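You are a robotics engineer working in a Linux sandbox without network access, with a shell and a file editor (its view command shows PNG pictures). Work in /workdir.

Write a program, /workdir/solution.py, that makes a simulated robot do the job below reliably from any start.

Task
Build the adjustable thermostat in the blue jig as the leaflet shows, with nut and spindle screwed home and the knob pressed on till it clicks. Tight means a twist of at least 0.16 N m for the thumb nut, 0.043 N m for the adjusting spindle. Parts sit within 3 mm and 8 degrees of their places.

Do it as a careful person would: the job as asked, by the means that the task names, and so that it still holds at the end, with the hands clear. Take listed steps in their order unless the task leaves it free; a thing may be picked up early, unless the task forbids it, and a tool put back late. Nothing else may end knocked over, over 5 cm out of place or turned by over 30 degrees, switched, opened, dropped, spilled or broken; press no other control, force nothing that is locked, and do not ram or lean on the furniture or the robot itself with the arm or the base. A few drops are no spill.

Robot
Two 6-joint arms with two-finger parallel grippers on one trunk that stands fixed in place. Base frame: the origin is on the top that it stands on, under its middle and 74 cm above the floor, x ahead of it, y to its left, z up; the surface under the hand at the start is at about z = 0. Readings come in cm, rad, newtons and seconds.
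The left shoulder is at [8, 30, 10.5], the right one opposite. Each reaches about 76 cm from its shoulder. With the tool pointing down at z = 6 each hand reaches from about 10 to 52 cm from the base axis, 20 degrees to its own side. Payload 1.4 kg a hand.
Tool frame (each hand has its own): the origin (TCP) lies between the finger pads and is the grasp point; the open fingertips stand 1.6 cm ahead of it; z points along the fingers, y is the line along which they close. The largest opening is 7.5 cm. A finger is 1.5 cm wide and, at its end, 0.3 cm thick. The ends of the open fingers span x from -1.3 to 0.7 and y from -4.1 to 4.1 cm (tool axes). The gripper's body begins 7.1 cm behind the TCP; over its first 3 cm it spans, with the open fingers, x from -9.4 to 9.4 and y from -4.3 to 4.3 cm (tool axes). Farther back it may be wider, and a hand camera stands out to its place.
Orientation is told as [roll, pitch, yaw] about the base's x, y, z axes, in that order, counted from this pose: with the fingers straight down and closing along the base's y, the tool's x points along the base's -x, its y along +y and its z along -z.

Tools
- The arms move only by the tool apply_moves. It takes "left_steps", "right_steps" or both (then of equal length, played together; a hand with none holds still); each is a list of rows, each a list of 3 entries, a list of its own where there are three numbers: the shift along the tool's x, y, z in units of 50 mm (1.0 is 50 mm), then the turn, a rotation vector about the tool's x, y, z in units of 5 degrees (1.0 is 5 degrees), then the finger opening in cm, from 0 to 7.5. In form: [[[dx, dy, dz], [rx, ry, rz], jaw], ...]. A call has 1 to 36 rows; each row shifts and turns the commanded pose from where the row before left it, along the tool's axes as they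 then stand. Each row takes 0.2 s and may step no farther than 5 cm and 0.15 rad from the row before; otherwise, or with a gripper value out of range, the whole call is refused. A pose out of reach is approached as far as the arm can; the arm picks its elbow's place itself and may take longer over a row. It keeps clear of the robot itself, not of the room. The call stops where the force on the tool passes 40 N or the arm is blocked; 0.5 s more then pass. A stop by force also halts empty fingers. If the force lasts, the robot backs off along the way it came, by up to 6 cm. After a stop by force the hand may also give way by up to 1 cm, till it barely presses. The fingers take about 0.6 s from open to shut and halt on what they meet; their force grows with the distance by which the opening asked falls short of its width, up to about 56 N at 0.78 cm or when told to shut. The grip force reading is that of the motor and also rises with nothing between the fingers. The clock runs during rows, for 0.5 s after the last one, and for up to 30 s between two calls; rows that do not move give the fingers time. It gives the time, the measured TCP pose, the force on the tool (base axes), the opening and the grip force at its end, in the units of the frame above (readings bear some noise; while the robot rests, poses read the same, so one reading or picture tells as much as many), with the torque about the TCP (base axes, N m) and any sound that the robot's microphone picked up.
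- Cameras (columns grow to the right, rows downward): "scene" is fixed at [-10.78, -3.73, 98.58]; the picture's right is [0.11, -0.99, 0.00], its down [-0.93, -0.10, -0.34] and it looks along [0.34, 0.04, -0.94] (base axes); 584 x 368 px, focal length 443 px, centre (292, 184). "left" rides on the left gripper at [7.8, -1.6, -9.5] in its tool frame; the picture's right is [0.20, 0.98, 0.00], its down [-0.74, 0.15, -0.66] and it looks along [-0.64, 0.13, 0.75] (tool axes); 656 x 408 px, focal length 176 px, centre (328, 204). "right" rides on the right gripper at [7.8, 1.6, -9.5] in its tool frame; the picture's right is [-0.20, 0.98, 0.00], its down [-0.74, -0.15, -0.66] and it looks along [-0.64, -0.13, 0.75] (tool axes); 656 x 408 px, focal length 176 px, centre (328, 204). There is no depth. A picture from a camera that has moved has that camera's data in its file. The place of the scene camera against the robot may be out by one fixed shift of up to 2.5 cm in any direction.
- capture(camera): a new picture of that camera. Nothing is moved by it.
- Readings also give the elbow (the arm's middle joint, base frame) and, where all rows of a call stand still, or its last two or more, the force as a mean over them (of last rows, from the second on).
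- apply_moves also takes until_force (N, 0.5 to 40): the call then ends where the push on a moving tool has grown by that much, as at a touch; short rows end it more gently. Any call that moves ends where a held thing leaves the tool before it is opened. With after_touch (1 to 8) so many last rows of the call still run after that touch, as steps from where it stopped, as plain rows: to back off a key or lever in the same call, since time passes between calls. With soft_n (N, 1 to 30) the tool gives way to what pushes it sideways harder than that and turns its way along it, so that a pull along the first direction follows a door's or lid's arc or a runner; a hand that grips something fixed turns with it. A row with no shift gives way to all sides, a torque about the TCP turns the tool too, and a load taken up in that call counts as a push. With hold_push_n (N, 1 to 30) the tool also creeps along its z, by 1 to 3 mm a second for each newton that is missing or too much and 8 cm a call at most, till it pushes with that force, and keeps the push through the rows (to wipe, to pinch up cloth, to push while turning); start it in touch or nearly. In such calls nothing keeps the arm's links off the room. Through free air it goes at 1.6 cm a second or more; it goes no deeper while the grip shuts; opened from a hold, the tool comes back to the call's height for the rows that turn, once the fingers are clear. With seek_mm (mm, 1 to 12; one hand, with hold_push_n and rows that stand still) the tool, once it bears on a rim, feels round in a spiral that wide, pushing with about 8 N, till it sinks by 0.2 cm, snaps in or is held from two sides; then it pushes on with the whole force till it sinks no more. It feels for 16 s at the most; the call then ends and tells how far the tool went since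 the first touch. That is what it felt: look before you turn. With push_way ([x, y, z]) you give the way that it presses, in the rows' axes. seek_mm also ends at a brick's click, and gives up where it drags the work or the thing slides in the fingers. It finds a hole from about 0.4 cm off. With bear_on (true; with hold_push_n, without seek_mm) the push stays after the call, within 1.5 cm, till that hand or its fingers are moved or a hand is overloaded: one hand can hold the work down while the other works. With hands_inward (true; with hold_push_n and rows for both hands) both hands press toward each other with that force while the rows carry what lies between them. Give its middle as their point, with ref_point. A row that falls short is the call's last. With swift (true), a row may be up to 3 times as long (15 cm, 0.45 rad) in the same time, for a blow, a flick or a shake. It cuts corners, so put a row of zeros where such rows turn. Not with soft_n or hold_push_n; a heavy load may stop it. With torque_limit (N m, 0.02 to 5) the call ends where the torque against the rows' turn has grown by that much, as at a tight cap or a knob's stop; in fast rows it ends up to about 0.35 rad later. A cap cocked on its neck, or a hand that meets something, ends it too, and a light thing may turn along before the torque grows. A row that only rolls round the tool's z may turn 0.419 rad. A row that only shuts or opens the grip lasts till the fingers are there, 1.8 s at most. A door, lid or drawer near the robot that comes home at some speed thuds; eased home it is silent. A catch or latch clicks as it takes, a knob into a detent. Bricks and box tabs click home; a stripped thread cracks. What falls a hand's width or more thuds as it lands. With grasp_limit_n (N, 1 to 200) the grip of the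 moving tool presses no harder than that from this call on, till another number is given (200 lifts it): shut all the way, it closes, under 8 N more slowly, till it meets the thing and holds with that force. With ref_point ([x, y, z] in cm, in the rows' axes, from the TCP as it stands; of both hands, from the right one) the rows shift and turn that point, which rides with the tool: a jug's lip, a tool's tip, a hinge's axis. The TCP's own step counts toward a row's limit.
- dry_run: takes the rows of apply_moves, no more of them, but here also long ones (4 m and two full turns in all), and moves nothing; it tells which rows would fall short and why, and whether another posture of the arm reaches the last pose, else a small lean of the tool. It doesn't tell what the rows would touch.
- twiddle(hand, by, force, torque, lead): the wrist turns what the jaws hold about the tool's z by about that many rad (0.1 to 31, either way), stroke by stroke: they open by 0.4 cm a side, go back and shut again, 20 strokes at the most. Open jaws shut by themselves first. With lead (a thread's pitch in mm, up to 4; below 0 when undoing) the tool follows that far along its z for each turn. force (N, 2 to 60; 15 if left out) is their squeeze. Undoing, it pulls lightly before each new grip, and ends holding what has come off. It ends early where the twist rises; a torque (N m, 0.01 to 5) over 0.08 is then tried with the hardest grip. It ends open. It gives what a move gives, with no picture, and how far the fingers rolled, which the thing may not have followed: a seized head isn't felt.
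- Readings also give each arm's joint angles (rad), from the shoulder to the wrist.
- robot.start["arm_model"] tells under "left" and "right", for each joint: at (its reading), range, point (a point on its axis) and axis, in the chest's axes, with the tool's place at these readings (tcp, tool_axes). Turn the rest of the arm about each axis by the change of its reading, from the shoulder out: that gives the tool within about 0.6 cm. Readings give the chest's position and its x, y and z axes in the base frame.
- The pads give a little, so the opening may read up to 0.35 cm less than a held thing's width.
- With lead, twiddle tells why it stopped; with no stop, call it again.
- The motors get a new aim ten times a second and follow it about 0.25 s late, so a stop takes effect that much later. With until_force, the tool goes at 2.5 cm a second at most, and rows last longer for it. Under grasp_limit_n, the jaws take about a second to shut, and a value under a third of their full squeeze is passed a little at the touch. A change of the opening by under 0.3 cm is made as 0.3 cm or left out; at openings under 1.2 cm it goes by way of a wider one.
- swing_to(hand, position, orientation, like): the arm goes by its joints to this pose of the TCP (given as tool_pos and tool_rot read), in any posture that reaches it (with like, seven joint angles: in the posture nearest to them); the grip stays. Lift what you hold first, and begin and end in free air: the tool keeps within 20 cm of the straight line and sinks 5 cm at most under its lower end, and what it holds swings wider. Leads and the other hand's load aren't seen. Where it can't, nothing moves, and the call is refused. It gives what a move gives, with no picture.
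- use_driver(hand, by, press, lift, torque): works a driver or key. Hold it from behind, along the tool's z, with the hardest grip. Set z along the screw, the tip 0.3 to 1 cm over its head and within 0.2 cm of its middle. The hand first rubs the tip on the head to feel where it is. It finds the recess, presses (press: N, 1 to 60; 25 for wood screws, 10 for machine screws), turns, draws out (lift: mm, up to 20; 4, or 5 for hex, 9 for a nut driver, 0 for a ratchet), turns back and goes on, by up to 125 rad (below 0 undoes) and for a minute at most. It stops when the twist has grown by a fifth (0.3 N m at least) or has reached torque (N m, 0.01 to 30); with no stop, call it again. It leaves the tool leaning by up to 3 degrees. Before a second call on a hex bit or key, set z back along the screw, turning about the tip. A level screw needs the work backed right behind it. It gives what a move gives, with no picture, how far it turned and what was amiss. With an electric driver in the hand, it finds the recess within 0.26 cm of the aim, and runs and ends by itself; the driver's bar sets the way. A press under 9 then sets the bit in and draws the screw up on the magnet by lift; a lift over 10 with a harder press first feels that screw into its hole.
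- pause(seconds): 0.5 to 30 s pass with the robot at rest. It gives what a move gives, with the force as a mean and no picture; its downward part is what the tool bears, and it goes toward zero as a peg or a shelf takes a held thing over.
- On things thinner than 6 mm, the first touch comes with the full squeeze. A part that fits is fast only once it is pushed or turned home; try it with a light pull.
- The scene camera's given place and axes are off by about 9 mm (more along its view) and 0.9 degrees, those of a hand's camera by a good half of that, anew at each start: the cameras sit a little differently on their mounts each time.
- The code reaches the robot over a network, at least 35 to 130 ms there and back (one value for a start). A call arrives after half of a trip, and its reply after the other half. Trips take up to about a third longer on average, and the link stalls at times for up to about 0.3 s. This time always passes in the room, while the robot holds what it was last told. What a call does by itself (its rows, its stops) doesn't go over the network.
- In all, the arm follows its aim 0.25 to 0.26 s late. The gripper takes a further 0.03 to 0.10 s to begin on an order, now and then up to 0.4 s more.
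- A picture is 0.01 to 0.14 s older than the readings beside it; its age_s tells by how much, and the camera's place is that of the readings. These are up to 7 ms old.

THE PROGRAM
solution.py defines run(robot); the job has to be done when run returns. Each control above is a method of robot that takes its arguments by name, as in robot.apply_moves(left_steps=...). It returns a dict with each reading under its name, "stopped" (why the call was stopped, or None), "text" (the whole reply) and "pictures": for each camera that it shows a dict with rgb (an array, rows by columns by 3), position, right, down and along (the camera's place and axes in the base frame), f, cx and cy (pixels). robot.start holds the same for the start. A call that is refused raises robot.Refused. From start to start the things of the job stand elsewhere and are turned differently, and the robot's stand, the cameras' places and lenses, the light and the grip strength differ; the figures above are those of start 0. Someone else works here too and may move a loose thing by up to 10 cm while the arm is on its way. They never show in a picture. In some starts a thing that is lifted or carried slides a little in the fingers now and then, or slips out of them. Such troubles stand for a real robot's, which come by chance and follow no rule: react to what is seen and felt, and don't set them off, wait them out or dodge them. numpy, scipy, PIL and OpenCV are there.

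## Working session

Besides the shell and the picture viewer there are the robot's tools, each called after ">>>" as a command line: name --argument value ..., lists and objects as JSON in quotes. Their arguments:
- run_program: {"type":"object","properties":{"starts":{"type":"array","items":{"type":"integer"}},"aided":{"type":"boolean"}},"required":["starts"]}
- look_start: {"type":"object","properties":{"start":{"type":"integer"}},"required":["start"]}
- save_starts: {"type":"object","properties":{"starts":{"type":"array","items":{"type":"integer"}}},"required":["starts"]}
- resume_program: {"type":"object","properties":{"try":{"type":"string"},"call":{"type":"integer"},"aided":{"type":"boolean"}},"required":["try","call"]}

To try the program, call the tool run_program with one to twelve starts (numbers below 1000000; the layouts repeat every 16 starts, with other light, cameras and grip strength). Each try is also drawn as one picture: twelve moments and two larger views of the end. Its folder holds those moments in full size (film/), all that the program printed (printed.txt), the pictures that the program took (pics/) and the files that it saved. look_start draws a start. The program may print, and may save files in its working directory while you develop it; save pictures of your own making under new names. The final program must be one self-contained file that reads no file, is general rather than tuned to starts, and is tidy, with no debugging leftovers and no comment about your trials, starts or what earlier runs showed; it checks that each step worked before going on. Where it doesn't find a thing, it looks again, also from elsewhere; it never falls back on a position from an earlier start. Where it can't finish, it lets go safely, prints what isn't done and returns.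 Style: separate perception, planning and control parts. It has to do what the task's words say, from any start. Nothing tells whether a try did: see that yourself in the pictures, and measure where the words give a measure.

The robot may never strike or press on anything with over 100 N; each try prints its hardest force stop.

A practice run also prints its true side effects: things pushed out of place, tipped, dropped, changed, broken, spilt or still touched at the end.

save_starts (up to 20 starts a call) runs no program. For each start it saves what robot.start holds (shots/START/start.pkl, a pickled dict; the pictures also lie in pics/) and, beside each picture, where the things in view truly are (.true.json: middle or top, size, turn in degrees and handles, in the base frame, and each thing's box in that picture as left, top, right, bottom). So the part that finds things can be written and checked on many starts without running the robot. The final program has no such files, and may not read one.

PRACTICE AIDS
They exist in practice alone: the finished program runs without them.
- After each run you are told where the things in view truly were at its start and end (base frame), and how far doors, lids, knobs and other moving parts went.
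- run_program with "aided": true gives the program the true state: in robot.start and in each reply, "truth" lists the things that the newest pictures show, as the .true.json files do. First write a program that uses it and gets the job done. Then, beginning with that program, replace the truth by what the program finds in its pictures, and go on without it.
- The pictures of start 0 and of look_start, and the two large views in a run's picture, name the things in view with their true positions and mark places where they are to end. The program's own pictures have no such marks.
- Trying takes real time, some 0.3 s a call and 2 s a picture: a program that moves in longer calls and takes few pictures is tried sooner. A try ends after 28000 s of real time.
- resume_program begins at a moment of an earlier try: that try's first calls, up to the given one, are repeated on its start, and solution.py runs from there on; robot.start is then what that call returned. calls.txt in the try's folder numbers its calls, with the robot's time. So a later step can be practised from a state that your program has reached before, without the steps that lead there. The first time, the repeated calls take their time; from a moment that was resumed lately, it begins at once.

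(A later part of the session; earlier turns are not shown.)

>>> run_program --starts '[36,37,38,40,41,42,43,44,45,46,47,48]' --aided true

```text
start 36: the program ran to its end; ended at 2492 s after 3896 calls; force stops 0; side effects: none; picture: runs/034_start36/film.png
truly, at the start (base frame, cm): thermostat bracket middle [9.9, 12.4, 2.1], turned 90.0 degrees; bimetal strip middle [20.4, 30.8, 1.8], turned -90.0 degrees; square ceramic tube middle [28.0, -19.0, 1.0], turned 158.0 degrees; ceramic spacer middle [20.5, -4.6, 2.7], turned -90.0 degrees; ceramic spacer middle [27.5, -8.2, 1.9], turned -105.0 degrees; brass contact blade middle [29.2, 30.7, 1.4], turned -99.0 degrees; ceramic spacer middle [20.5, -13.4, 2.7], turned -90.0 degrees; steel bridge middle [34.5, 31.4, 1.8], turned -81.0 degrees; washer middle [25.3, -4.6, 2.5], turned -90.0 degrees; red stop ring middle [25.3, -13.4, 2.6], turned -90.0 degrees; thumb nut middle [31.0, 4.5, 0.6], turned 163.0 degrees; adjusting spindle middle [32.0, 17.4, 0.9], turned 108.0 degrees; black knob middle [39.0, -20.9, 0.9], turned -50.0 degrees; stiff-lead thermostat middle [32.6, -31.2, 4.7], turned -84.0 degrees; stiff-lead thermostat middle [32.6, -37.3, 4.7], turned -103.0 degrees; stiff-lead thermostat middle [26.4, -37.4, 4.7], turned -97.0 degrees
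truly, at the end (base frame, cm): thermostat bracket middle [22.5, 11.0, 4.0], turned -90.0 degrees; bimetal strip middle [22.5, 11.2, 2.8], turned -90.0 degrees; ceramic push pin middle [22.5, 9.0, 3.2], turned 90.0 degrees; ceramic spacer middle [22.5, 13.0, 2.8], turned -40.0 degrees; copper contact blade middle [22.5, 12.8, 3.3], turned -93.0 degrees; ceramic spacer middle [22.5, 13.0, 3.6], turned 25.0 degrees; brass contact blade middle [22.4, 12.4, 3.8], turned -92.0 degrees; ceramic spacer middle [22.5, 13.0, 4.3], turned 60.0 degrees; steel bridge middle [22.5, 10.6, 5.0], turned -91.0 degrees; red stop ring middle [22.5, 10.3, 7.6], turned 64.0 degrees; thumb nut middle [22.5, 13.1, 5.6], turned 109.0 degrees; adjusting spindle middle [22.5, 10.3, 6.6], turned -43.0 degrees; black knob middle [22.5, 10.3, 8.7], turned 8.0 degrees; thermostat leaflet middle [51.5, 9.8, 13.3], turned -102.0 degrees; stiff-lead thermostat middle [32.6, -37.3, 4.7], turned -103.0 degrees; stiff-lead thermostat middle [26.4, -31.1, 4.7], turned -77.0 degrees
[3881 4340s] SHIFTED [] [0.09 0.1  0.05 0.04 0.03 0.04]
[3881 4340s] END 15 ['1.0', '1.0']

start 37: the program ran to its end; ended at 2877 s after 3857 calls; force stops 0; side effects: none; picture: runs/034_start37/film.png
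truly, at the start (base frame, cm): thermostat bracket middle [43.5, -3.5, 2.1], turned -86.0 degrees; bimetal strip middle [25.2, 20.7, 1.8], turned -91.0 degrees; square ceramic tube middle [30.2, 14.0, 1.0], turned 121.0 degrees; ceramic spacer middle [25.5, -14.6, 2.7], turned -90.0 degrees; copper contact blade middle [29.8, 21.0, 1.6], turned -90.0 degrees; ceramic spacer middle [27.8, -18.7, 1.9], turned -96.0 degrees; brass contact blade middle [34.4, 20.9, 1.4], turned -92.0 degrees; ceramic spacer middle [34.8, -23.2, 1.9], turned -52.0 degrees; steel bridge middle [38.5, 21.3, 1.8], turned -84.0 degrees; washer middle [33.9, -18.7, 1.7], turned -76.0 degrees; red stop ring middle [30.3, -23.4, 2.6], turned -90.0 degrees; thumb nut middle [22.9, 10.3, 0.6], turned 13.0 degrees; adjusting spindle middle [39.3, 9.8, 0.9], turned -35.0 degrees; black knob middle [34.6, -4.3, 0.9], turned 62.0 degrees; stiff-lead thermostat middle [37.6, -41.2, 4.7], turned -84.0 degrees; stiff-lead thermostat middle [31.4, -41.1, 4.7], turned -77.0 degrees
truly, at the end (base frame, cm): thermostat bracket middle [27.5, 1.0, 4.0], turned -90.0 degrees; bimetal strip middle [27.5, 1.2, 2.8], turned -90.0 degrees; ceramic push pin middle [27.5, -1.1, 3.2], turned -85.0 degrees; ceramic spacer middle [27.5, 3.1, 2.8], turned -45.0 degrees; copper contact blade middle [27.5, 2.8, 3.3], turned -90.0 degrees; ceramic spacer middle [27.5, 3.1, 4.3], turned 12.0 degrees; brass contact blade middle [27.5, 2.3, 3.8], turned -90.0 degrees; ceramic spacer middle [27.5, 3.1, 3.6], turned -67.0 degrees; steel bridge middle [27.5, 0.6, 5.0], turned -91.0 degrees; red stop ring middle [27.5, 0.3, 7.6], turned -153.0 degrees; thumb nut middle [27.5, 3.1, 5.6], turned 47.0 degrees; adjusting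 spindle middle [27.5, 0.3, 6.6], turned 57.0 degrees; black knob middle [27.5, 0.3, 8.7], turned 84.0 degrees; thermostat leaflet middle [60.8, 1.8, 13.3], turned -96.0 degrees
Trying again to thread the brass on: the brass does not go onto the tube.
Trying again to thread the brass on: the brass does not go onto the tube.
[3842 5226s] SHIFTED [] [0.1  0.09 0.06 0.04 0.03 0.04]
[3842 5226s] END 15 ['1.0', '1.0']

start 38: the program ran to its end; ended at 2384 s after 3668 calls; force stops 0; side effects: none; picture: runs/034_start38/film.png
truly, at the start (base frame, cm): thermostat bracket middle [41.9, -8.8, 2.1], turned -61.0 degrees; bimetal strip middle [25.4, 20.8, 1.8], turned -90.0 degrees; square ceramic tube middle [16.9, -16.3, 1.0], turned 91.0 degrees; ceramic spacer middle [30.4, -18.5, 1.9], turned -98.0 degrees; copper contact blade middle [29.1, 20.5, 1.6], turned -95.0 degrees; ceramic spacer middle [25.5, -19.0, 2.7], turned -90.0 degrees; brass contact blade middle [34.2, 20.8, 1.4], turned -90.0 degrees; ceramic spacer middle [34.4, -22.9, 1.9], turned -93.0 degrees; steel bridge middle [38.9, 21.6, 1.8], turned -101.0 degrees; washer middle [33.8, -18.5, 1.7], turned -90.0 degrees; red stop ring middle [30.3, -23.4, 2.6], turned -90.0 degrees; thumb nut middle [44.7, -0.7, 0.6], turned 144.0 degrees; adjusting spindle middle [18.7, 11.2, 0.9], turned -52.0 degrees; black knob middle [33.3, -5.9, 0.9], turned 63.0 degrees; stiff-lead thermostat middle [37.6, -41.2, 4.7], turned -84.0 degrees; stiff-lead thermostat middle [31.4, -41.1, 4.7], turned -77.0 degrees
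truly, at the end (base frame, cm): thermostat bracket middle [27.5, 1.0, 4.0], turned -90.0 degrees; bimetal strip middle [27.5, 1.2, 2.8], turned -88.0 degrees; ceramic spacer middle [27.4, 3.1, 4.3], turned 38.0 degrees; copper contact blade middle [27.5, 2.8, 3.3], turned -90.0 degrees; ceramic spacer middle [27.5, 3.1, 2.8], turned -135.0 degrees; brass contact blade middle [27.4, 2.4, 3.8], turned -91.0 degrees; ceramic spacer middle [27.5, 3.1, 3.6], turned -108.0 degrees; steel bridge middle [27.5, 0.6, 5.0], turned -90.0 degrees; red stop ring middle [27.4, 0.3, 7.6], turned 57.0 degrees; thumb nut middle [27.5, 3.1, 5.6], turned 122.0 degrees; adjusting spindle middle [27.5, 0.3, 6.6], turned -164.0 degrees; black knob middle [27.5, 0.3, 8.7], turned 136.0 degrees; stiff-lead thermostat middle [37.6, -41.2, 4.7], turned -84.0 degrees; stiff-lead thermostat middle [31.4, -41.1, 4.7], turned -77.0 degrees; stiff-lead thermostat middle [37.6, -47.3, 4.7], turned -103.0 degrees; stiff-lead thermostat middle [31.4, -47.4, 4.7], turned -97.0 degrees
[3655 4271s] SHIFTED [] [0.11 0.15 0.03 0.03 0.04 0.04]
[3655 4271s] END 15 ['1.0', '1.0']

start 40: the program ran to its end; ended at 2739 s after 3847 calls; force stops 0; side effects: none; picture: runs/034_start40/film.png
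truly, at the start (base frame, cm): thermostat bracket middle [37.3, -7.5, 2.1], turned 107.0 degrees; bimetal strip middle [19.3, 25.6, 1.8], turned -87.0 degrees; square ceramic tube middle [16.2, -19.4, 1.0], turned 45.0 degrees; ceramic spacer middle [25.8, -14.2, 1.9], turned -109.0 degrees; copper contact blade middle [24.5, 25.5, 1.6], turned -92.0 degrees; ceramic spacer middle [20.5, -14.0, 2.7], turned -90.0 degrees; brass contact blade middle [29.2, 25.8, 1.4], turned -90.0 degrees; ceramic spacer middle [20.5, -18.4, 2.7], turned -90.0 degrees; steel bridge middle [34.0, 25.2, 1.8], turned -94.0 degrees; washer middle [24.3, -10.5, 1.7], turned -79.0 degrees; red stop ring middle [25.3, -18.4, 2.6], turned -90.0 degrees; thumb nut middle [11.4, 14.1, 0.6], turned -165.0 degrees; adjusting spindle middle [29.2, 11.3, 0.9], turned 179.0 degrees; black knob middle [35.9, 2.7, 0.9], turned 101.0 degrees; stiff-lead thermostat middle [32.6, -36.2, 4.7], turned -84.0 degrees; stiff-lead thermostat middle [32.6, -42.3, 4.7], turned -103.0 degrees
truly, at the end (base frame, cm): thermostat bracket middle [22.5, 6.0, 4.0], turned -90.0 degrees; bimetal strip middle [22.5, 6.3, 2.8], turned -89.0 degrees; ceramic spacer middle [22.5, 8.1, 4.3], turned 19.0 degrees; copper contact blade middle [22.5, 7.9, 3.3], turned -92.0 degrees; ceramic spacer middle [22.5, 8.2, 3.6], turned -68.0 degrees; brass contact blade middle [22.4, 7.5, 3.8], turned -92.0 degrees; ceramic spacer middle [22.5, 8.2, 2.8], turned -73.0 degrees; steel bridge middle [22.4, 5.7, 5.0], turned -90.0 degrees; red stop ring middle [22.5, 5.4, 7.6], turned 170.0 degrees; thumb nut middle [22.5, 8.1, 5.6], turned 139.0 degrees; adjusting spindle middle [22.4, 5.4, 6.6], turned 152.0 degrees; black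 knob middle [22.4, 5.4, 8.7], turned 86.0 degrees; stiff-lead thermostat middle [32.6, -36.2, 4.7], turned -84.0 degrees; stiff-lead thermostat middle [32.6, -42.3, 4.7], turned -103.0 degrees; stiff-lead thermostat middle [26.4, -36.1, 4.7], turned -77.0 degrees; thermostat leaflet middle [55.7, 6.1, 13.3], turned -83.0 degrees
Trying again to fit the pin: the pin is not where it was.
[3832 3967s] SHIFTED [] [0.05 0.1  0.05 0.05 0.02 0.02]
[3832 3967s] END 15 ['1.0', '1.0']

start 41: the program ran to its end; ended at 3087 s after 4147 calls; force stops 0; side effects: none; picture: runs/034_start41/film.png
truly, at the start (base frame, cm): thermostat bracket middle [1.9, 10.0, 2.1], turned 148.0 degrees; bimetal strip middle [19.4, 35.8, 1.8], turned -83.0 degrees; square ceramic tube middle [38.7, -11.7, 1.0], turned -129.0 degrees; ceramic spacer middle [20.5, 0.4, 2.7], turned -90.0 degrees; copper contact blade middle [25.2, 34.9, 1.6], turned -93.0 degrees; ceramic spacer middle [22.9, -3.6, 1.9], turned -97.0 degrees; brass contact blade middle [28.8, 36.0, 1.4], turned -88.0 degrees; ceramic spacer middle [20.6, -8.5, 2.7], turned -95.0 degrees; steel bridge middle [34.5, 36.5, 1.8], turned -84.0 degrees; washer middle [26.6, -2.9, 1.7], turned -87.0 degrees; red stop ring middle [25.3, -8.4, 2.6], turned -90.0 degrees; thumb nut middle [31.2, -18.3, 0.6], turned 124.0 degrees; adjusting spindle middle [37.0, 6.5, 0.9], turned -153.0 degrees; black knob middle [9.3, 0.3, 0.9], turned -96.0 degrees; thermostat leaflet middle [52.1, 24.6, 13.3], turned -88.0 degrees; stiff-lead thermostat middle [32.6, -32.3, 4.7], turned -103.0 degrees
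truly, at the end (base frame, cm): thermostat bracket middle [22.5, 16.0, 4.0], turned -90.0 degrees; bimetal strip middle [22.6, 16.2, 2.8], turned -88.0 degrees; ceramic spacer middle [22.5, 18.0, 4.3], turned -61.0 degrees; copper contact blade middle [22.5, 17.8, 3.3], turned -92.0 degrees; ceramic spacer middle [22.5, 18.0, 3.6], turned -160.0 degrees; brass contact blade middle [22.5, 17.3, 3.8], turned -90.0 degrees; ceramic spacer middle [22.5, 18.0, 2.8], turned 18.0 degrees; steel bridge middle [22.5, 15.6, 5.0], turned -91.0 degrees; red stop ring middle [22.5, 15.3, 7.6], turned -59.0 degrees; thumb nut middle [22.5, 18.1, 5.6], turned -158.0 degrees; adjusting spindle middle [22.5, 15.3, 6.6], turned -26.0 degrees; black knob middle [22.5, 15.3, 8.7], turned -67.0 degrees; thermostat leaflet middle [52.1, 24.6, 13.3], turned -88.0 degrees; stiff-lead thermostat middle [32.6, -32.3, 4.7], turned -103.0 degrees; stiff-lead thermostat middle [32.6, -26.2, 4.7], turned -84.0 degrees; stiff-lead thermostat middle [26.4, -32.4, 4.7], turned -97.0 degrees
[4133 4436s] SHIFTED [] [0.11 0.09 0.05 0.03 0.01 0.05]
[4133 4436s] END 15 ['1.0', '1.0']

start 42: the program ran to its end; ended at 2588 s after 4352 calls; force stops 0; side effects: none; picture: runs/034_start42/film.png
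truly, at the start (base frame, cm): thermostat bracket middle [19.0, -8.1, 2.1], turned 37.0 degrees; bimetal strip middle [25.4, 20.8, 1.8], turned -90.0 degrees; ceramic push pin middle [32.1, 8.8, 0.7], turned 169.0 degrees; square ceramic tube middle [45.7, -11.3, 1.0], turned 134.0 degrees; ceramic spacer middle [25.5, -14.6, 2.7], turned -90.0 degrees; copper contact blade middle [28.8, 20.9, 1.6], turned -91.0 degrees; ceramic spacer middle [35.0, -19.3, 1.9], turned -84.0 degrees; brass contact blade middle [33.5, 21.1, 1.4], turned -94.0 degrees; ceramic spacer middle [25.5, -19.0, 2.7], turned -89.0 degrees; steel bridge middle [38.3, 21.5, 1.8], turned -99.0 degrees; washer middle [31.4, -15.5, 1.7], turned -96.0 degrees; red stop ring middle [30.3, -23.4, 2.6], turned -90.0 degrees; thumb nut middle [35.4, 12.8, 0.6], turned 50.0 degrees; adjusting spindle middle [46.5, 5.2, 0.9], turned -80.0 degrees; black knob middle [36.0, -7.5, 0.9], turned 116.0 degrees; stiff-lead thermostat middle [37.6, -41.2, 4.7], turned -84.0 degrees
truly, at the end (base frame, cm): thermostat bracket middle [27.5, 1.0, 4.0], turned -90.0 degrees; bimetal strip middle [27.5, 1.3, 2.8], turned -89.0 degrees; ceramic spacer middle [27.5, 3.1, 3.6], turned -42.0 degrees; copper contact blade middle [27.5, 2.8, 3.3], turned -89.0 degrees; ceramic spacer middle [27.4, 3.1, 4.3], turned -103.0 degrees; brass contact blade middle [27.5, 2.4, 3.8], turned -89.0 degrees; ceramic spacer middle [27.6, 3.1, 2.8], turned -91.0 degrees; steel bridge middle [27.4, 0.6, 5.0], turned -90.0 degrees; red stop ring middle [27.4, 0.4, 7.6], turned 57.0 degrees; thumb nut middle [27.5, 3.1, 5.6], turned 76.0 degrees; adjusting spindle middle [27.4, 0.4, 6.6], turned -163.0 degrees; black knob middle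 [27.4, 0.4, 8.7], turned 146.0 degrees; stiff-lead thermostat middle [37.6, -41.2, 4.7], turned -84.0 degrees; stiff-lead thermostat middle [31.4, -41.1, 4.7], turned -77.0 degrees; stiff-lead thermostat middle [37.6, -47.3, 4.7], turned -103.0 degrees; thermostat leaflet middle [61.0, -7.8, 13.3], turned -96.0 degrees
Trying again to fit the bracket: the bracket is not where it was.
Trying again to fit the bimetal: the left arm was stopped: stopped in row 5 (left hand): the held thing left the tool; the commanded pose is now the measured one.
Trying again to fit the washer: the right arm was stopped: stopped in row 2 (right hand): the held thing left the tool; the commanded pose is now the measured one.
[4339 4765s] SHIFTED [] [0.15 0.12 0.06 0.03 0.03 0.04]
[4339 4765s] END 15 ['1.0', '1.0']

start 43: the program ran to its end; ended at 2216 s after 3457 calls; force stops 0; side effects: none; picture: runs/034_start43/film.png
truly, at the start (base frame, cm): thermostat bracket middle [35.7, -8.3, 2.1], turned 36.0 degrees; bimetal strip middle [24.2, 15.9, 1.8], turned -89.0 degrees; square ceramic tube middle [30.7, -15.9, 1.0], turned -103.0 degrees; ceramic spacer middle [35.2, -21.9, 1.9], turned -56.0 degrees; copper contact blade middle [29.0, 16.3, 1.6], turned -86.0 degrees; ceramic spacer middle [25.5, -24.0, 2.7], turned -90.0 degrees; brass contact blade middle [34.1, 16.2, 1.4], turned -93.0 degrees; ceramic spacer middle [25.5, -28.4, 2.7], turned -90.0 degrees; steel bridge middle [38.6, 16.0, 1.8], turned -90.0 degrees; red stop ring middle [30.3, -28.4, 2.6], turned -90.0 degrees; thumb nut middle [41.1, -23.1, 0.6], turned -102.0 degrees; adjusting spindle middle [42.1, 3.2, 0.9], turned 46.0 degrees; black knob middle [34.8, -1.1, 0.9], turned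 -49.0 degrees; stiff-lead thermostat middle [37.6, -46.2, 4.7], turned -84.0 degrees; stiff-lead thermostat middle [31.4, -46.1, 4.7], turned -77.0 degrees; stiff-lead thermostat middle [25.2, -46.0, 4.7], turned -94.0 degrees
truly, at the end (base frame, cm): thermostat bracket middle [27.5, -4.0, 4.0], turned -91.0 degrees; bimetal strip middle [27.6, -3.8, 2.8], turned -87.0 degrees; ceramic spacer middle [27.6, -1.9, 2.8], turned -96.0 degrees; copper contact blade middle [27.5, -2.2, 3.3], turned -91.0 degrees; ceramic spacer middle [27.5, -2.0, 4.3], turned -111.0 degrees; brass contact blade middle [27.5, -2.6, 3.8], turned -90.0 degrees; ceramic spacer middle [27.4, -1.9, 3.6], turned 0.0 degrees; steel bridge middle [27.5, -4.4, 5.0], turned -91.0 degrees; red stop ring middle [27.5, -4.7, 7.6], turned -45.0 degrees; thumb nut middle [27.5, -1.9, 5.6], turned 179.0 degrees; adjusting spindle middle [27.5, -4.7, 6.6], turned -59.0 degrees; black knob middle [27.5, -4.7, 8.7], turned -58.0 degrees; stiff-lead thermostat middle [37.6, -46.2, 4.7], turned -84.0 degrees; stiff-lead thermostat middle [37.6, -52.3, 4.7], turned -103.0 degrees; stiff-lead thermostat middle [31.4, -52.4, 4.7], turned -97.0 degrees; thermostat leaflet middle [59.6, -2.7, 13.3], turned -96.0 degrees
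[3442 3873s] SHIFTED [] [0.12 0.1  0.08 0.03 0.06 0.05]
[3442 3873s] END 15 ['1.0', '1.0']

start 44: the program ran to its end; ended at 1561 s after 1389 calls; force stops 0; side effects: none; picture: runs/034_start44/film.png
truly, at the start (base frame, cm): thermostat bracket middle [13.9, 14.2, 2.1], turned -22.0 degrees; bimetal strip middle [19.2, 24.1, 1.7], turned -88.0 degrees; square ceramic tube middle [40.4, 15.5, 1.0], turned -71.0 degrees; ceramic spacer middle [24.3, -13.5, 1.9], turned -86.0 degrees; copper contact blade middle [22.9, 26.5, 1.6], turned -86.0 degrees; ceramic spacer middle [20.5, -14.0, 2.7], turned -90.0 degrees; brass contact blade middle [29.2, 25.8, 1.4], turned -90.0 degrees; ceramic spacer middle [31.3, -13.9, 1.9], turned -63.0 degrees; steel bridge middle [32.9, 26.4, 1.8], turned -87.0 degrees; red stop ring middle [25.3, -18.4, 2.6], turned -90.0 degrees; thumb nut middle [35.3, -2.1, 0.6], turned 121.0 degrees; adjusting spindle middle [13.9, -5.5, 0.9], turned 155.0 degrees; black knob middle [33.5, -25.1, 0.9], turned -126.0 degrees; stiff-lead thermostat middle [32.6, -36.2, 4.7], turned -84.0 degrees; stiff-lead thermostat middle [32.6, -42.3, 4.7], turned -103.0 degrees; stiff-lead thermostat middle [26.4, -36.1, 4.7], turned -77.0 degrees
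truly, at the end (base frame, cm): thermostat bracket middle [22.5, 6.0, 4.0], turned -91.0 degrees; bimetal strip middle [22.5, 6.2, 2.8], turned -90.0 degrees; square ceramic tube middle [40.4, 15.5, 1.0], turned -71.0 degrees; ceramic spacer middle [24.3, -13.5, 1.9], turned -86.0 degrees; copper contact blade middle [22.9, 26.5, 1.6], turned -86.0 degrees; ceramic spacer middle [20.5, -14.0, 2.7], turned -90.0 degrees; brass contact blade middle [29.2, 25.8, 1.4], turned -90.0 degrees; ceramic spacer middle [31.3, -13.9, 1.9], turned -63.0 degrees; steel bridge middle [32.9, 26.4, 1.8], turned -87.0 degrees; washer middle [25.3, -9.6, 2.5], turned -90.0 degrees; red stop ring middle [25.3, -18.4, 2.6], turned -90.0 degrees; thumb nut middle [35.3, -2.1, 0.6], turned 121.0 degrees; adjusting spindle middle [5.9, -7.5, 0.9], turned 5.0 degrees; black knob middle [33.5, -25.1, 0.9], turned -126.0 degrees; stiff-lead thermostat middle [32.6, -36.2, 4.7], turned -84.0 degrees; stiff-lead thermostat middle [26.4, -36.1, 4.7], turned -77.0 degrees
Trying again to fit the pin: no grip takes the pin to its seat.
[1380 1339s] e 534, in persist
    if action():
       ~~~~~~^^
  File "/workdir/src/i_job.py", line 545, in <lambda>
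    self.persist(f"fit the {step.name}", lambda: self.fit_part(step))
                                                 ~~~~~~~~~~~~~^^^^^^
  File "/workdir/harness.py", line 63, in g
    t=time.time(); r=f(self,*a,**k)
                     ~^^^^^^^^^^^^^
  File "/workdir/src/i_job.py", line 476, in fit_part
    part = self.locate(step.name)
  File "/workdir/src/i_job.py", line 214, in locate
    raise Failure(f"the {name} is nowhere to be seen")
i_job.Failure: the pin is nowhere to be seen

[1380 1339s] END 2 ['1.0', '1.0']

start 45: the program ran to its end; ended at 3037 s after 4113 calls; force stops 0; side effects: none; picture: runs/034_start45/film.png
truly, at the start (base frame, cm): thermostat bracket middle [10.0, -4.6, 2.1], turned -2.0 degrees; bimetal strip middle [20.4, 25.8, 1.8], turned -90.0 degrees; ceramic push pin middle [34.7, 11.5, 0.7], turned -55.0 degrees; square ceramic tube middle [37.3, -21.4, 1.0], turned -70.0 degrees; ceramic spacer middle [30.4, -12.6, 1.9], turned -93.0 degrees; copper contact blade middle [25.5, 26.0, 1.6], turned -90.0 degrees; ceramic spacer middle [25.2, -13.1, 1.9], turned -89.0 degrees; brass contact blade middle [29.2, 26.5, 1.4], turned -94.0 degrees; ceramic spacer middle [20.5, -18.4, 2.7], turned -90.0 degrees; steel bridge middle [33.6, 26.0, 1.8], turned -90.0 degrees; washer middle [25.3, -9.6, 2.5], turned -90.0 degrees; red stop ring middle [25.3, -18.4, 2.6], turned -90.0 degrees; thumb nut middle [32.5, -28.0, 0.6], turned -27.0 degrees; adjusting spindle middle [16.1, 8.4, 0.9], turned 73.0 degrees; black knob middle [9.1, -13.4, 0.9], turned 29.0 degrees; stiff-lead thermostat middle [32.6, -36.2, 4.7], turned -84.0 degrees
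truly, at the end (base frame, cm): thermostat bracket middle [22.5, 6.0, 4.0], turned -90.0 degrees; bimetal strip middle [22.5, 6.2, 2.8], turned -90.0 degrees; ceramic spacer middle [22.4, 8.1, 2.8], turned 58.0 degrees; copper contact blade middle [22.4, 7.8, 3.3], turned -90.0 degrees; ceramic spacer middle [22.4, 8.0, 3.6], turned -162.0 degrees; brass contact blade middle [22.5, 7.4, 3.8], turned -89.0 degrees; ceramic spacer middle [22.4, 8.1, 4.3], turned 165.0 degrees; steel bridge middle [22.4, 5.6, 5.0], turned -90.0 degrees; red stop ring middle [22.4, 5.4, 7.6], turned -160.0 degrees; thumb nut middle [22.5, 8.1, 5.6], turned -146.0 degrees; adjusting spindle middle [22.4, 5.3, 6.6], turned -42.0 degrees; black knob middle [22.4, 5.3, 8.7], turned 41.0 degrees; stiff-lead thermostat middle [32.6, -36.2, 4.7], turned -84.0 degrees; stiff-lead thermostat middle [32.6, -42.3, 4.7], turned -103.0 degrees; stiff-lead thermostat middle [26.4, -36.1, 4.7], turned -77.0 degrees; stiff-lead thermostat middle [26.4, -42.4, 4.7], turned -97.0 degrees
Trying again to fit the knob: the knob is not where it was.
[4100 4961s] SHIFTED [] [0.15 0.18 0.05 0.08 0.06 0.03]
[4100 4961s] END 15 ['1.0', '1.1']

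start 46: the program ran to its end; ended at 1095 s after 1414 calls; force stops 0; side effects: none; picture: runs/034_start46/film.png
truly, at the start (base frame, cm): thermostat bracket middle [39.3, -5.3, 2.1], turned 77.0 degrees; bimetal strip middle [24.3, 20.3, 1.8], turned -91.0 degrees; ceramic push pin middle [27.2, -35.7, 0.7], turned 1.0 degrees; ceramic spacer middle [25.5, -14.6, 2.7], turned -90.0 degrees; copper contact blade middle [29.7, 20.6, 1.6], turned -89.0 degrees; ceramic spacer middle [35.3, -21.4, 1.9], turned -100.0 degrees; brass contact blade middle [33.7, 21.1, 1.4], turned -93.0 degrees; ceramic spacer middle [31.1, -18.5, 1.9], turned -89.0 degrees; steel bridge middle [38.0, 21.3, 1.8], turned -96.0 degrees; washer middle [36.1, -15.4, 1.7], turned -107.0 degrees; red stop ring middle [30.3, -23.4, 2.6], turned -90.0 degrees; thumb nut middle [17.1, -14.2, 0.6], turned 88.0 degrees; adjusting spindle middle [41.7, -20.1, 0.9], turned 5.0 degrees; black knob middle [32.4, 3.0, 0.9], turned -165.0 degrees; stiff-lead thermostat middle [37.6, -41.2, 4.7], turned -84.0 degrees; stiff-lead thermostat middle [31.4, -41.1, 4.7], turned -77.0 degrees
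truly, at the end (base frame, cm): thermostat bracket middle [27.5, 1.0, 4.0], turned -90.0 degrees; bimetal strip middle [27.5, 1.2, 2.8], turned -91.0 degrees; square ceramic tube middle [27.5, 3.0, 3.6], turned 2.0 degrees; ceramic spacer middle [25.5, -14.6, 2.7], turned -90.0 degrees; copper contact blade middle [29.7, 20.6, 1.6], turned -89.0 degrees; ceramic spacer middle [35.3, -21.4, 1.9], turned -100.0 degrees; brass contact blade middle [33.7, 21.1, 1.4], turned -93.0 degrees; ceramic spacer middle [31.1, -18.5, 1.9], turned -89.0 degrees; steel bridge middle [38.0, 21.3, 1.8], turned -96.0 degrees; red stop ring middle [30.3, -23.4, 2.6], turned -90.0 degrees; thumb nut middle [17.1, -14.2, 0.6], turned 88.0 degrees; adjusting spindle middle [41.7, -20.1, 0.9], turned 5.0 degrees; black knob middle [32.4, 3.0, 0.9], turned -165.0 degrees; stiff-lead thermostat middle [31.4, -41.1, 4.7], turned -77.0 degrees; stiff-lead thermostat middle [37.6, -47.3, 4.7], turned -103.0 degrees; stiff-lead thermostat middle [31.4, -47.4, 4.7], turned -97.0 degrees
Trying again to fit the tube: the tube sits askew.
Trying again to fit the tube: no grip takes the tube to its seat.
Trying again to fit the tube: no grip takes the tube to its seat.
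Trying again to fit the tube: no grip takes the tube to its seat.
Trying again to fit the tube: no grip takes the tube to its seat.
Trying again to fit the tube: no grip takes the tube to its seat.
Trying again to fit the tube: no grip takes the tube to its seat.
Trying again to fit the tube: no grip takes the tube to its seat.
Trying again to fit the tube: no grip takes the tube to its seat.
Trying again to fit the tube: no grip takes the tube to its seat.
Trying again to fit the tube: no grip takes the tube to its seat.
Trying again to fit the tube: no grip takes the tube to its seat.
[1414 1200s] solution.py", line 7, in run
    for step in STEPS[:NSTEPS]: job.carry_out(step)
                                ~~~~~~~~~~~~~^^^^^^
  File "/workdir/harness.py", line 63, in g
    t=time.time(); r=f(self,*a,**k)
                     ~^^^^^^^^^^^^^
  File "/workdir/src/i_job.py", line 545, in carry_out
    self.persist(f"fit the {step.name}", lambda: self.fit_part(step))
    ~~~~~~~~~~~~^^^^^^^^^^^^^^^^^^^^^^^^^^^^^^^^^^^^^^^^^^^^^^^^^^^^^
  File "/workdir/src/i_job.py", line 540, in persist
    raise Failure(f"it was not possible to {what}")
i_job.Failure: it was not possible to fit the tube

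[1414 1200s] END 3 ['1.7', '1.0']

start 47: the program ran to its end; ended at 2307 s after 3363 calls; force stops 0; side effects: none; picture: runs/034_start47/film.png
truly, at the start (base frame, cm): thermostat bracket middle [9.0, -14.8, 2.1], turned -143.0 degrees; bimetal strip middle [20.4, 10.8, 1.8], turned -90.0 degrees; square ceramic tube middle [28.7, -20.7, 1.0], turned -144.0 degrees; ceramic spacer middle [25.4, -28.1, 1.9], turned -96.0 degrees; copper contact blade middle [26.5, 10.2, 1.6], turned -84.0 degrees; ceramic spacer middle [31.0, -31.6, 1.9], turned -122.0 degrees; brass contact blade middle [30.2, 11.5, 1.4], turned -89.0 degrees; ceramic spacer middle [20.5, -33.4, 2.7], turned -90.0 degrees; steel bridge middle [33.6, 11.0, 1.8], turned -90.0 degrees; red stop ring middle [25.3, -33.4, 2.6], turned -90.0 degrees; thumb nut middle [26.2, -42.2, 0.6], turned -170.0 degrees; black knob middle [41.5, -14.9, 0.9], turned -77.0 degrees; thermostat leaflet middle [55.5, -9.4, 13.3], turned -87.0 degrees; stiff-lead thermostat middle [32.6, -51.2, 4.7], turned -84.0 degrees; stiff-lead thermostat middle [26.4, -51.1, 4.7], turned -77.0 degrees; stiff-lead thermostat middle [32.6, -57.3, 4.7], turned -103.0 degrees
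truly, at the end (base frame, cm): thermostat bracket middle [22.5, -9.0, 4.0], turned -90.0 degrees; bimetal strip middle [22.4, -8.8, 2.8], turned -93.0 degrees; ceramic spacer middle [22.5, -6.9, 2.8], turned 37.0 degrees; copper contact blade middle [22.5, -7.2, 3.3], turned -90.0 degrees; ceramic spacer middle [22.5, -7.0, 4.3], turned -124.0 degrees; brass contact blade middle [22.5, -7.7, 3.8], turned -89.0 degrees; ceramic spacer middle [22.5, -7.0, 3.6], turned 58.0 degrees; steel bridge middle [22.5, -9.4, 5.0], turned -90.0 degrees; washer middle [22.4, -7.0, 4.9], turned -49.0 degrees; red stop ring middle [22.5, -9.7, 7.6], turned 84.0 degrees; thumb nut middle [22.5, -6.9, 5.6], turned -179.0 degrees; adjusting spindle middle [22.5, -9.7, 6.6], turned 147.0 degrees; black knob middle [22.5, -9.7, 8.7], turned -122.0 degrees; thermostat leaflet middle [55.5, -9.4, 13.3], turned -87.0 degrees; stiff-lead thermostat middle [32.6, -51.2, 4.7], turned -84.0 degrees; stiff-lead thermostat middle [26.4, -51.1, 4.7], turned -77.0 degrees
Trying again to fit the spacer: the spacer is not where it was.
[3349 4057s] SHIFTED [] [0.15 0.12 0.05 0.03 0.04 0.04]
[3349 4057s] END 15 ['1.0', '1.0']

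start 48: the program ran to its end; ended at 3169 s after 4070 calls; force stops 0; side effects: none; picture: runs/034_start48/film.png
truly, at the start (base frame, cm): thermostat bracket middle [39.5, 21.9, 2.1], turned 18.0 degrees; bimetal strip middle [25.4, 30.6, 1.8], turned -95.0 degrees; ceramic push pin middle [41.7, 2.5, 0.7], turned 40.0 degrees; square ceramic tube middle [16.6, -17.5, 1.0], turned -41.0 degrees; copper contact blade middle [30.6, 30.4, 1.6], turned -86.0 degrees; ceramic spacer middle [25.5, -8.9, 2.7], turned -93.0 degrees; brass contact blade middle [35.0, 31.1, 1.4], turned -91.0 degrees; ceramic spacer middle [25.5, -13.4, 2.7], turned -90.0 degrees; steel bridge middle [39.8, 31.7, 1.8], turned -88.0 degrees; washer middle [34.1, -5.9, 1.7], turned -85.0 degrees; red stop ring middle [30.3, -13.4, 2.6], turned -90.0 degrees; thumb nut middle [30.7, 19.0, 0.6], turned -135.0 degrees; adjusting spindle middle [37.9, 6.4, 0.9], turned 70.0 degrees; black knob middle [15.3, -11.0, 0.9], turned -88.0 degrees; stiff-lead thermostat middle [37.6, -31.2, 4.7], turned -84.0 degrees; stiff-lead thermostat middle [37.6, -37.3, 4.7], turned -103.0 degrees
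truly, at the end (base frame, cm): thermostat bracket middle [27.5, 11.0, 4.0], turned -90.0 degrees; bimetal strip middle [27.6, 11.2, 2.8], turned -86.0 degrees; ceramic spacer middle [27.5, 13.1, 4.3], turned 39.0 degrees; copper contact blade middle [27.5, 12.8, 3.3], turned -89.0 degrees; ceramic spacer middle [27.5, 13.0, 3.6], turned -45.0 degrees; brass contact blade middle [27.5, 12.3, 3.8], turned -90.0 degrees; ceramic spacer middle [27.5, 13.0, 2.8], turned 108.0 degrees; steel bridge middle [27.4, 10.6, 5.0], turned -90.0 degrees; red stop ring middle [27.4, 10.3, 7.6], turned 112.0 degrees; thumb nut middle [27.5, 13.1, 5.6], turned -104.0 degrees; adjusting spindle middle [27.4, 10.3, 6.6], turned -178.0 degrees; black knob middle [27.4, 10.3, 8.7], turned -60.0 degrees; thermostat leaflet middle [57.0, 19.5, 13.3], turned -93.0 degrees; stiff-lead thermostat middle [37.6, -31.2, 4.7], turned -84.0 degrees; stiff-lead thermostat middle [37.6, -37.3, 4.7], turned -103.0 degrees; stiff-lead thermostat middle [31.4, -31.1, 4.7], turned -77.0 degrees
Trying again to fit the spindle: the right arm was stopped: stopped in row 15 (right hand): the held thing left the tool; the commanded pose is now the measured one.
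[4056 4856s] SHIFTED [] [0.11 0.15 0.07 0.04 0.03 0.05]
[4056 4856s] END 15 ['1.0', '1.0']
```

```bash
cd /workdir && grep -E "IDENT pin|transfer pin|RECOVER|SCENERY|DONE" runs/034_start44/log.txt | cut -c1-220 | sed 's/  */ /g'; echo; awk -F'[][ ]' '$2>=900' runs/034_start46/log.txt | grep -v "route\|objection\|settle" | cut -c1-220 | sed 's/  */ /g' | head -60
```

```text
[48 64s] SCENERY True 12.2s {'jig': array([22.65, 5.87]), 'board': array([ 26.64, -14.12]), 'rack': array([27.21, 25.91])} [(array([43.94, -5.83]), -86), (array([ 43.57, -65.62]), -89)]
[158 307s] IDENT pin 20 2.8s ['1.10', '0.84', '0.81'] 1 [ 5.74 -5.66 -0. ] 0/0 T[5.6, -5.5, 0.7] -152/0 z[0.0, 1.3]
[166 330s] IDENT pin 21 2.4s ['0.92', '0.84', '0.81'] 2 None
[177 347s] IDENT pin 23 2.5s ['0.93', '0.74', '0.72'] 2 None
[391 469s] DONE bracket T[22.5, 6.0, 4.0] -90/0 z[1.9, 6.1] T[22.5, 6.0, 4.0] -90/0 z[1.9, 6.1]
[751 608s] DONE bimetal T[22.5, 6.2, 2.8] -90/0 z[2.4, 3.1] T[22.5, 6.0, 4.0] -91/0 z[1.9, 6.1]
[798 664s] IDENT pin 7 0.9s ['0.64', '0.39', '0.30'] 1 None
[819 688s] IDENT pin 10 0.6s ['0.55', '0.39', '0.29'] 0 None
[1035 933s] IDENT pin 32 2.3s ['0.99', '0.95', '0.94'] 3 [ 5.86 -6.08 -0. ] -0/0 T[4.4, -5.6, 0.2] -85/90 z[-0.1, 0.5]
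[1054 958s] IDENT pin 35 3.4s ['0.74', '0.74', '0.73'] 2 None
[1064 973s] IDENT pin 37 2.6s ['0.99', '0.87', '0.78'] 1 [ 32.54 -36.86 0. ] -0/0 T[4.4, -5.6, 0.2] -85/90 z[-0.1, 0.5]
[1067 979s] transfer pin [ 32.54 -36.86 0. ] 0.9s 0 0 None
[1067 979s] RECOVER no grip takes the pin to its seat T[22.5, 6.2, 2.8] -90/0 z[2.4, 3.1]
[1079 997s] IDENT pin 2 0.6s ['1.00', '0.86', '0.83'] 2 None
[1089 1009s] IDENT pin 4 1.6s ['0.88', '0.72', '0.70'] 2 None
[1097 1017s] IDENT pin 6 1.7s ['0.82', '0.76', '0.70'] 2 None
[1296 1240s] IDENT pin 32 3.4s ['0.99', '0.95', '0.91'] 3 [ 6.53 -7.35 0. ] -0/0 T[4.4, -5.6, 0.2] -85/90 z[-0.1, 0.5]
[1312 1260s] IDENT pin 35 4.1s ['0.92', '0.81', '0.77'] 2 None
[1320 1270s] IDENT pin 37 3.2s ['0.85', '0.82', '0.77'] 2 None
[1356 1309s] IDENT pin 6 0.6s ['1.16', '1.16', '1.05'] 3 [ 26.94 -36.01 0.2 ] -152/91 T[4.4, -5.6, 0.2] -85/90 z[-0.1, 0.5]
[1368 1320s] IDENT pin 9 2.5s ['0.93', '0.86', '0.85'] 2 None
[1380 1339s] IDENT pin 11 3.6s ['0.86', '0.85', '0.83'] 2 None

[900 726s] look51 bimet=0.67/181 jig=0.94/499 HELD[6 4 0|3/2 y-1] l[-0.3 0.1 -0.0|0 -0 0] r[0.0 -0.0 -0.0|0 1 1] part [-0.0 0.2 -0.2|-2 -2 10] sig [0.2 0.2 0.2|16 8 8]
[904 731s] look52 bimet=0.65/160 jig=0.96/474 HELD[6 4 -0|3/3 y-1] l[-0.1 0.4 0.0|1 1 -0] r[-0.1 0.0 0.0|0 0 0] part [-0.1 0.1 -0.1|-1 0 5] sig [0.2 0.2 0.2|18 10 10]
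[904 731s] LOWER bimetal True -0.06
[911 738s] look53 bimet=0.64/226 jig=0.95/579 l[-0.2 0.2 1.1|-0 -4 0] r[-0.0 -0.0 0.0|-0 -0 -0] part [-0.1 0.2 0.2|-1 -3 -40] sig [0.2 0.2 0.3|19 16 8]
[911 739s] EXAMINE bimetal 0.64/220x2 1.03 [-0.1 0.3 0.3|-1 -6 -45] tilt 0.3 T[27.5, 1.2, 2.8] -91/0 z[2.4, 3.1]
[911 739s] DONE bimetal T[27.5, 1.2, 2.8] -91/0 z[2.4, 3.1] T[27.5, 1.0, 4.0] -90/0 z[1.9, 6.1]
[911 739s] CHECKPOINT 2 call 911
[949 755s] transfer pin [ 25.71 -36.15 0. ] 8.4s 32 0 direct 1.15 right contact [0.1 0.39 0.67] toolz [ 0. 0. -1.] toolx [-0.26 -0.97 -0. ] [-0.28 -0.96 -0. ]
[954 760s] look54 pin=1.00/23 r[-0.8 0.4 0.3|-1 1 -0] part [-0.4 0.1 -0.0|0 -0 -0] sig [0.8 0.5 0.1|4 4 0]
[956 762s] look55 pin=0.96/26 r[-0.2 -0.1 0.0|0 1 2] part [0.1 0.1 -0.0|0 -0 -0] sig [0.8 0.4 0.1|4 4 0]
[958 764s] look56 pin=0.75/28 r[-0.2 0.2 0.0|0 1 2] part [-0.0 0.0 -0.0|0 -0 -0] sig [0.8 0.4 0.1|4 4 0]
[961 766s] look57 pin=0.97/29 r[-0.1 0.1 -0.2|0 1 -2] part [-0.0 0.0 -0.0|0 -0 -0] sig [0.7 0.4 0.1|4 4 0]
[962 767s] shut 0.29 22.50
[963 768s] look58 pin=0.75/12 HELD[15 4 1|0/1 y0] r[0.1 0.0 -0.0|0 0 2] part [0.0 0.3 -0.0|6 -11 0] sig [0.2 0.4 0.5|28 28 15]
[967 774s] PICKED pin right 0.29 T[27.0, -35.7, 3.9] 1/2 z[3.2, 4.5]
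[970 781s] viewpoint left 0.1s [26.73 -1.41 3.21] None
[972 783s] viewpoint left 2.2s [26.73 -1.41 3.21] None
[974 784s] viewpoint left 1.3s [26.73 -1.41 3.21] [-20.48 8.94 7.26]
[979 795s] look59 pin=0.47/38 jig=0.89/671 HELD[7 3 2|1/0 y0] l[-2.8 1.4 -0.3|-8 -8 5] r[-1.0 2.3 0.5|9 3 -3] part [0.1 0.2 -0.1|-3 6 -0] sig [0.2 0.2 0.4|25 25 15]
[983 801s] look60 pin=0.29/34 jig=0.89/744 HELD[7 3 2|1/0 y0] l[-0.0 -0.0 0.0|-0 -1 -1] r[-0.5 0.3 -0.0|1 4 -0] part [-0.0 -0.0 0.0|-4 -1 -0] sig [0.2 0.2 0.4|23 24 15]
[985 804s] look61 pin=0.38/34 jig=0.89/752 HELD[7 3 2|1/1 y0] l[0.0 -0.0 -0.0|-0 -0 -0] r[-0.0 -0.0 -0.0|-0 0 0] part [0.0 0.1 -0.1|-3 3 -0] sig [0.2 0.3 0.4|24 24 16]
[991 810s] look62 pin=0.50/32 jig=0.89/701 HELD[6 2 2|1/0 y0] l[0.1 0.0 -0.0|-1 -0 1] r[0.4 -0.4 0.1|3 -0 1] part [0.0 0.1 -0.0|-3 2 -0] sig [0.2 0.2 0.4|22 22 16]
[998 820s] look63 pin=0.43/28 jig=0.89/681 HELD[7 2 2|1/0 y0] l[0.1 -0.1 -0.1|0 -0 0] r[-0.6 0.4 0.0|2 1 -1] part [-0.0 0.0 0.0|-1 -0 -0] sig [0.1 0.2 0.3|21 22 16]
[1002 825s] look64 pin=0.60/30 jig=0.85/753 HELD[6 3 2|1/2 y0] l[0.1 0.0 0.0|-0 -0 0] r[-0.4 0.1 -0.1|0 0 0] part [-0.0 -0.0 0.1|-6 -2 -0] sig [0.1 0.2 0.3|19 21 16]
[1005 828s] look65 pin=0.55/29 jig=0.85/753 HELD[6 3 2|1/2 y0] l[0.0 -0.0 -0.0|0 -0 0] r[-0.2 0.0 -0.1|-0 0 -1] part [-0.0 -0.1 0.1|-3 0 -0] sig [0.1 0.2 0.2|18 20 16]
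[1010 834s] look66 pin=0.40/15 jig=0.86/630 HELD[6 3 2|2/3 y0] l[0.0 -0.0 -0.0|0 -0 0] r[0.1 -0.6 0.3|3 1 0] part [-0.0 0.0 0.0|-4 -1 -0] sig [0.2 0.2 0.3|19 21 19]
[1010 834s] MOVED bimetal [ 27.5 1.2 2.8 -91. 0. ] -> [ 27.5 1.2 2.8 -91. 2. ]
[1015 842s] look67 pin=0.62/8 jig=0.85/646 HELD[6 3 1|2/3 y0] l[0.0 -0.0 -0.0|0 -0 -0] r[0.0 0.4 -0.1|0 2 -0] part [0.0 0.0 0.0|-2 1 -0] sig [0.3 0.3 0.4|20 22 21]
[1015 842s] MOVED bimetal [ 27.5 1.2 2.8 -91. 2. ] -> [ 27.5 1.2 2.8 -91. 0. ]
[1015 842s] LOWER pin True 0.06
[1022 849s] look68 pin=0.53/15 jig=0.89/668 l[0.1 0.0 0.0|0 0 0] r[-0.2 -0.9 -0.1|3 1 3] part [-0.1 -0.0 -0.1|2 -2 -0] sig [0.3 0.4 0.5|20 20 0]
[1027 854s] viewpoint left 0.7s [26.85 -1.46 3.13] [4.73 4.36 5.12]
[1031 860s] look69 pin=0.58/55 jig=0.63/156 l[-0.6 -0.1 -0.7|-0 -0 -0] part [0.0 -0.1 -0.3|-11 3 0] sig [0.2 0.2 0.1|23 25 0]
[1033 861s] viewpoint left 0.8s [26.85 -1.46 3.13] [ 6.2 -3.09 5.03]
[1036 865s] look70 pin=0.61/46 jig=0.77/228 l[-1.0 -0.2 -0.8|2 -1 0] part [-0.0 -0.0 0.0|-9 8 0] sig [0.2 0.2 0.1|20 22 0]
[1036 866s] EXAMINE pin 0.70/138x4 1.12 [0.4 -0.2 -0.2|48 12 1573] tilt 2.6 T[27.4, -1.1, 3.2] 2/0 z[2.6, 3.9]
[1036 866s] DONE pin T[27.4, -1.1, 3.2] 2/0 z[2.6, 3.9] T[27.5, 1.0, 4.0] -90/0 z[1.9, 6.1]
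[1036 866s] CHECKPOINT 3 call 1036
[1163 893s] transfer tube [17.91 -7.02 -0.01] 20.4s 123 0 direct 1.23 left contact [ 0. -0.32 1.08] toolz [ 0.04 -0.08 -1. ] toolx [-0.47 0.88 -0.09] [ 0.03 1. -0.09]
[1168 898s] look71 tube=0.84/82 jig=0.98/406 l[-0.6 -0.8 -1.1|-2 2 6] part [0.2 -0.2 0.0|0 0 -0] sig [0.2 0.4 0.1|2 2 7]
[1170 901s] look72 tube=0.70/93 jig=0.98/396 l[0.1 0.1 -0.4|-3 2 -0] part [-0.0 -0.1 0.0|0 0 -0] sig [0.2 0.3 0.1|2 2 7]
[1175 905s] look73 tube=0.63/99 jig=0.99/392 l[-0.4 1.2 -0.2|-2 1 -3] part [0.0 -0.0 0.0|0 0 -0] sig [0.1 0.3 0.1|2 2 7]
[1177 907s] look74 tube=0.76/96 jig=0.99/394 l[-0.1 0.1 -0.0|0 -1 -0] part [-0.0 -0.0 0.0|0 0 -0] sig [0.1 0.3 0.1|2 2 7]
[1186 913s] look75 tube=0.59/101 jig=0.99/389 l[-0.3 0.6 -0.1|-2 2 -1] part [-0.0 -0.0 0.0|0 0 0] sig [0.1 0.2 0.1|2 2 7]
[1195 919s] look76 tube=0.61/101 jig=0.99/390 l[-0.0 -0.4 -0.4|-1 2 1] part [-0.0 0.0 0.0|0 0 0] sig [0.1 0.2 0.1|2 2 7]
[1201 924s] look77 tube=0.63/103 jig=0.99/357 l[-0.2 0.0 -0.1|-1 1 -0] part [-0.0 -0.0 0.0|0 0 -0] sig [0.1 0.2 0.1|2 2 7]
[1202 926s] shut 0.82 33.40
[1203 927s] look78 tube=0.63/68 jig=0.99/357 HELD[7 2 1|0/0 y-0] l[-0.2 0.1 -0.1|-1 -0 0] part [0.0 0.1 0.0|-2 7 -1] sig [0.2 0.4 0.5|26 17 15]
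[1207 932s] PICKED tube left 0.82 T[18.7, -6.7, 3.7] 29/0 z[2.6, 4.7]
[1211 936s] viewpoint right 1.0s [26.91 2.58 6.28] [ -0.25 -21.39 4.38]
[1215 945s] look79 tube=0.71/115 jig=0.96/537 HELD[5 3 0|1/1 y0] l[-0.3 0.5 1.2|0 -3 -2] r[-1.5 -0.4 -0.8|2 -4 -2] part [-0.2 0.9 1.4|-17 -4 -3] sig [0.1 0.3 0.3|20 12 14]
[1221 953s] look80 tube=0.67/124 jig=0.97/526 HELD[6 4 0|2/0 y-0] l[-0.4 0.3 0.5|-1 -1 1] r[-0.0 0.0 -0.1|0 1 1] part [-0.1 0.1 0.2|-6 0 -1] sig [0.1 0.2 0.2|17 10 13]
[1223 956s] look81 tube=0.66/125 jig=0.97/524 HELD[6 3 0|2/0 y-0] l[0.0 0.0 0.1|0 -0 -0] r[-0.0 0.0 -0.0|-0 0 -0] part [-0.0 0.1 0.1|-5 2 -1] sig [0.1 0.3 0.2|19 11 14]
[1226 959s] look82 tube=0.64/129 jig=0.96/516 HELD[5 3 0|3/1 y-0] l[-0.1 -0.2 0.3|1 -0 -0] r[0.0 -0.0 0.0|-0 -0 -0] part [-0.0 0.0 0.0|-2 1 0] sig [0.1 0.2 0.2|17 9 13]
[1232 966s] look83 tube=0.67/126 jig=0.96/515 HELD[6 3 0|4/2 y-0] l[0.0 -0.2 0.2|0 0 2] r[-0.0 0.1 -0.0|0 -0 -0] part [-0.1 -0.0 0.0|-4 2 -2] sig [0.1 0.3 0.2|18 11 15]
[1238 974s] look84 tube=0.66/124 jig=0.96/532 HELD[5 3 1|5/3 y0] l[-0.0 0.4 0.2|-1 0 -0] r[0.1 0.2 -0.1|-0 0 -1] part [-0.0 0.1 -0.0|-3 1 1] sig [0.2 0.2 0.2|18 12 17]
[1244 983s] look85 tube=0.68/123 jig=0.96/534 HELD[5 3 1|5/2 y0] l[-0.4 -0.5 -0.4|0 -2 2] r[-0.0 0.0 0.0|0 -0 -0] part [0.0 -0.0 -0.0|-4 0 2] sig [0.2 0.2 0.3|18 12 18]
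[1244 983s] LOWER tube False 1.46
[1248 989s] look86 tube=0.69/124 jig=0.97/524 HELD[5 3 0|2/1 y0] l[0.1 0.0 0.8|-0 -1 -2] r[0.1 0.0 -0.0|0 0 -0] part [-0.0 0.0 -0.0|-1 -3 -3] sig [0.1 0.2 0.2|15 10 16]
[1250 991s] look87 tube=0.67/128 jig=0.96/526 HELD[5 3 1|2/1 y1] l[-0.0 0.0 0.0|0 -0 0] r[-0.0 0.0 -0.0|0 -0 -0] part [-0.0 0.1 -0.0|-2 -2 -4] sig [0.2 0.3 0.2|18 12 18]
```

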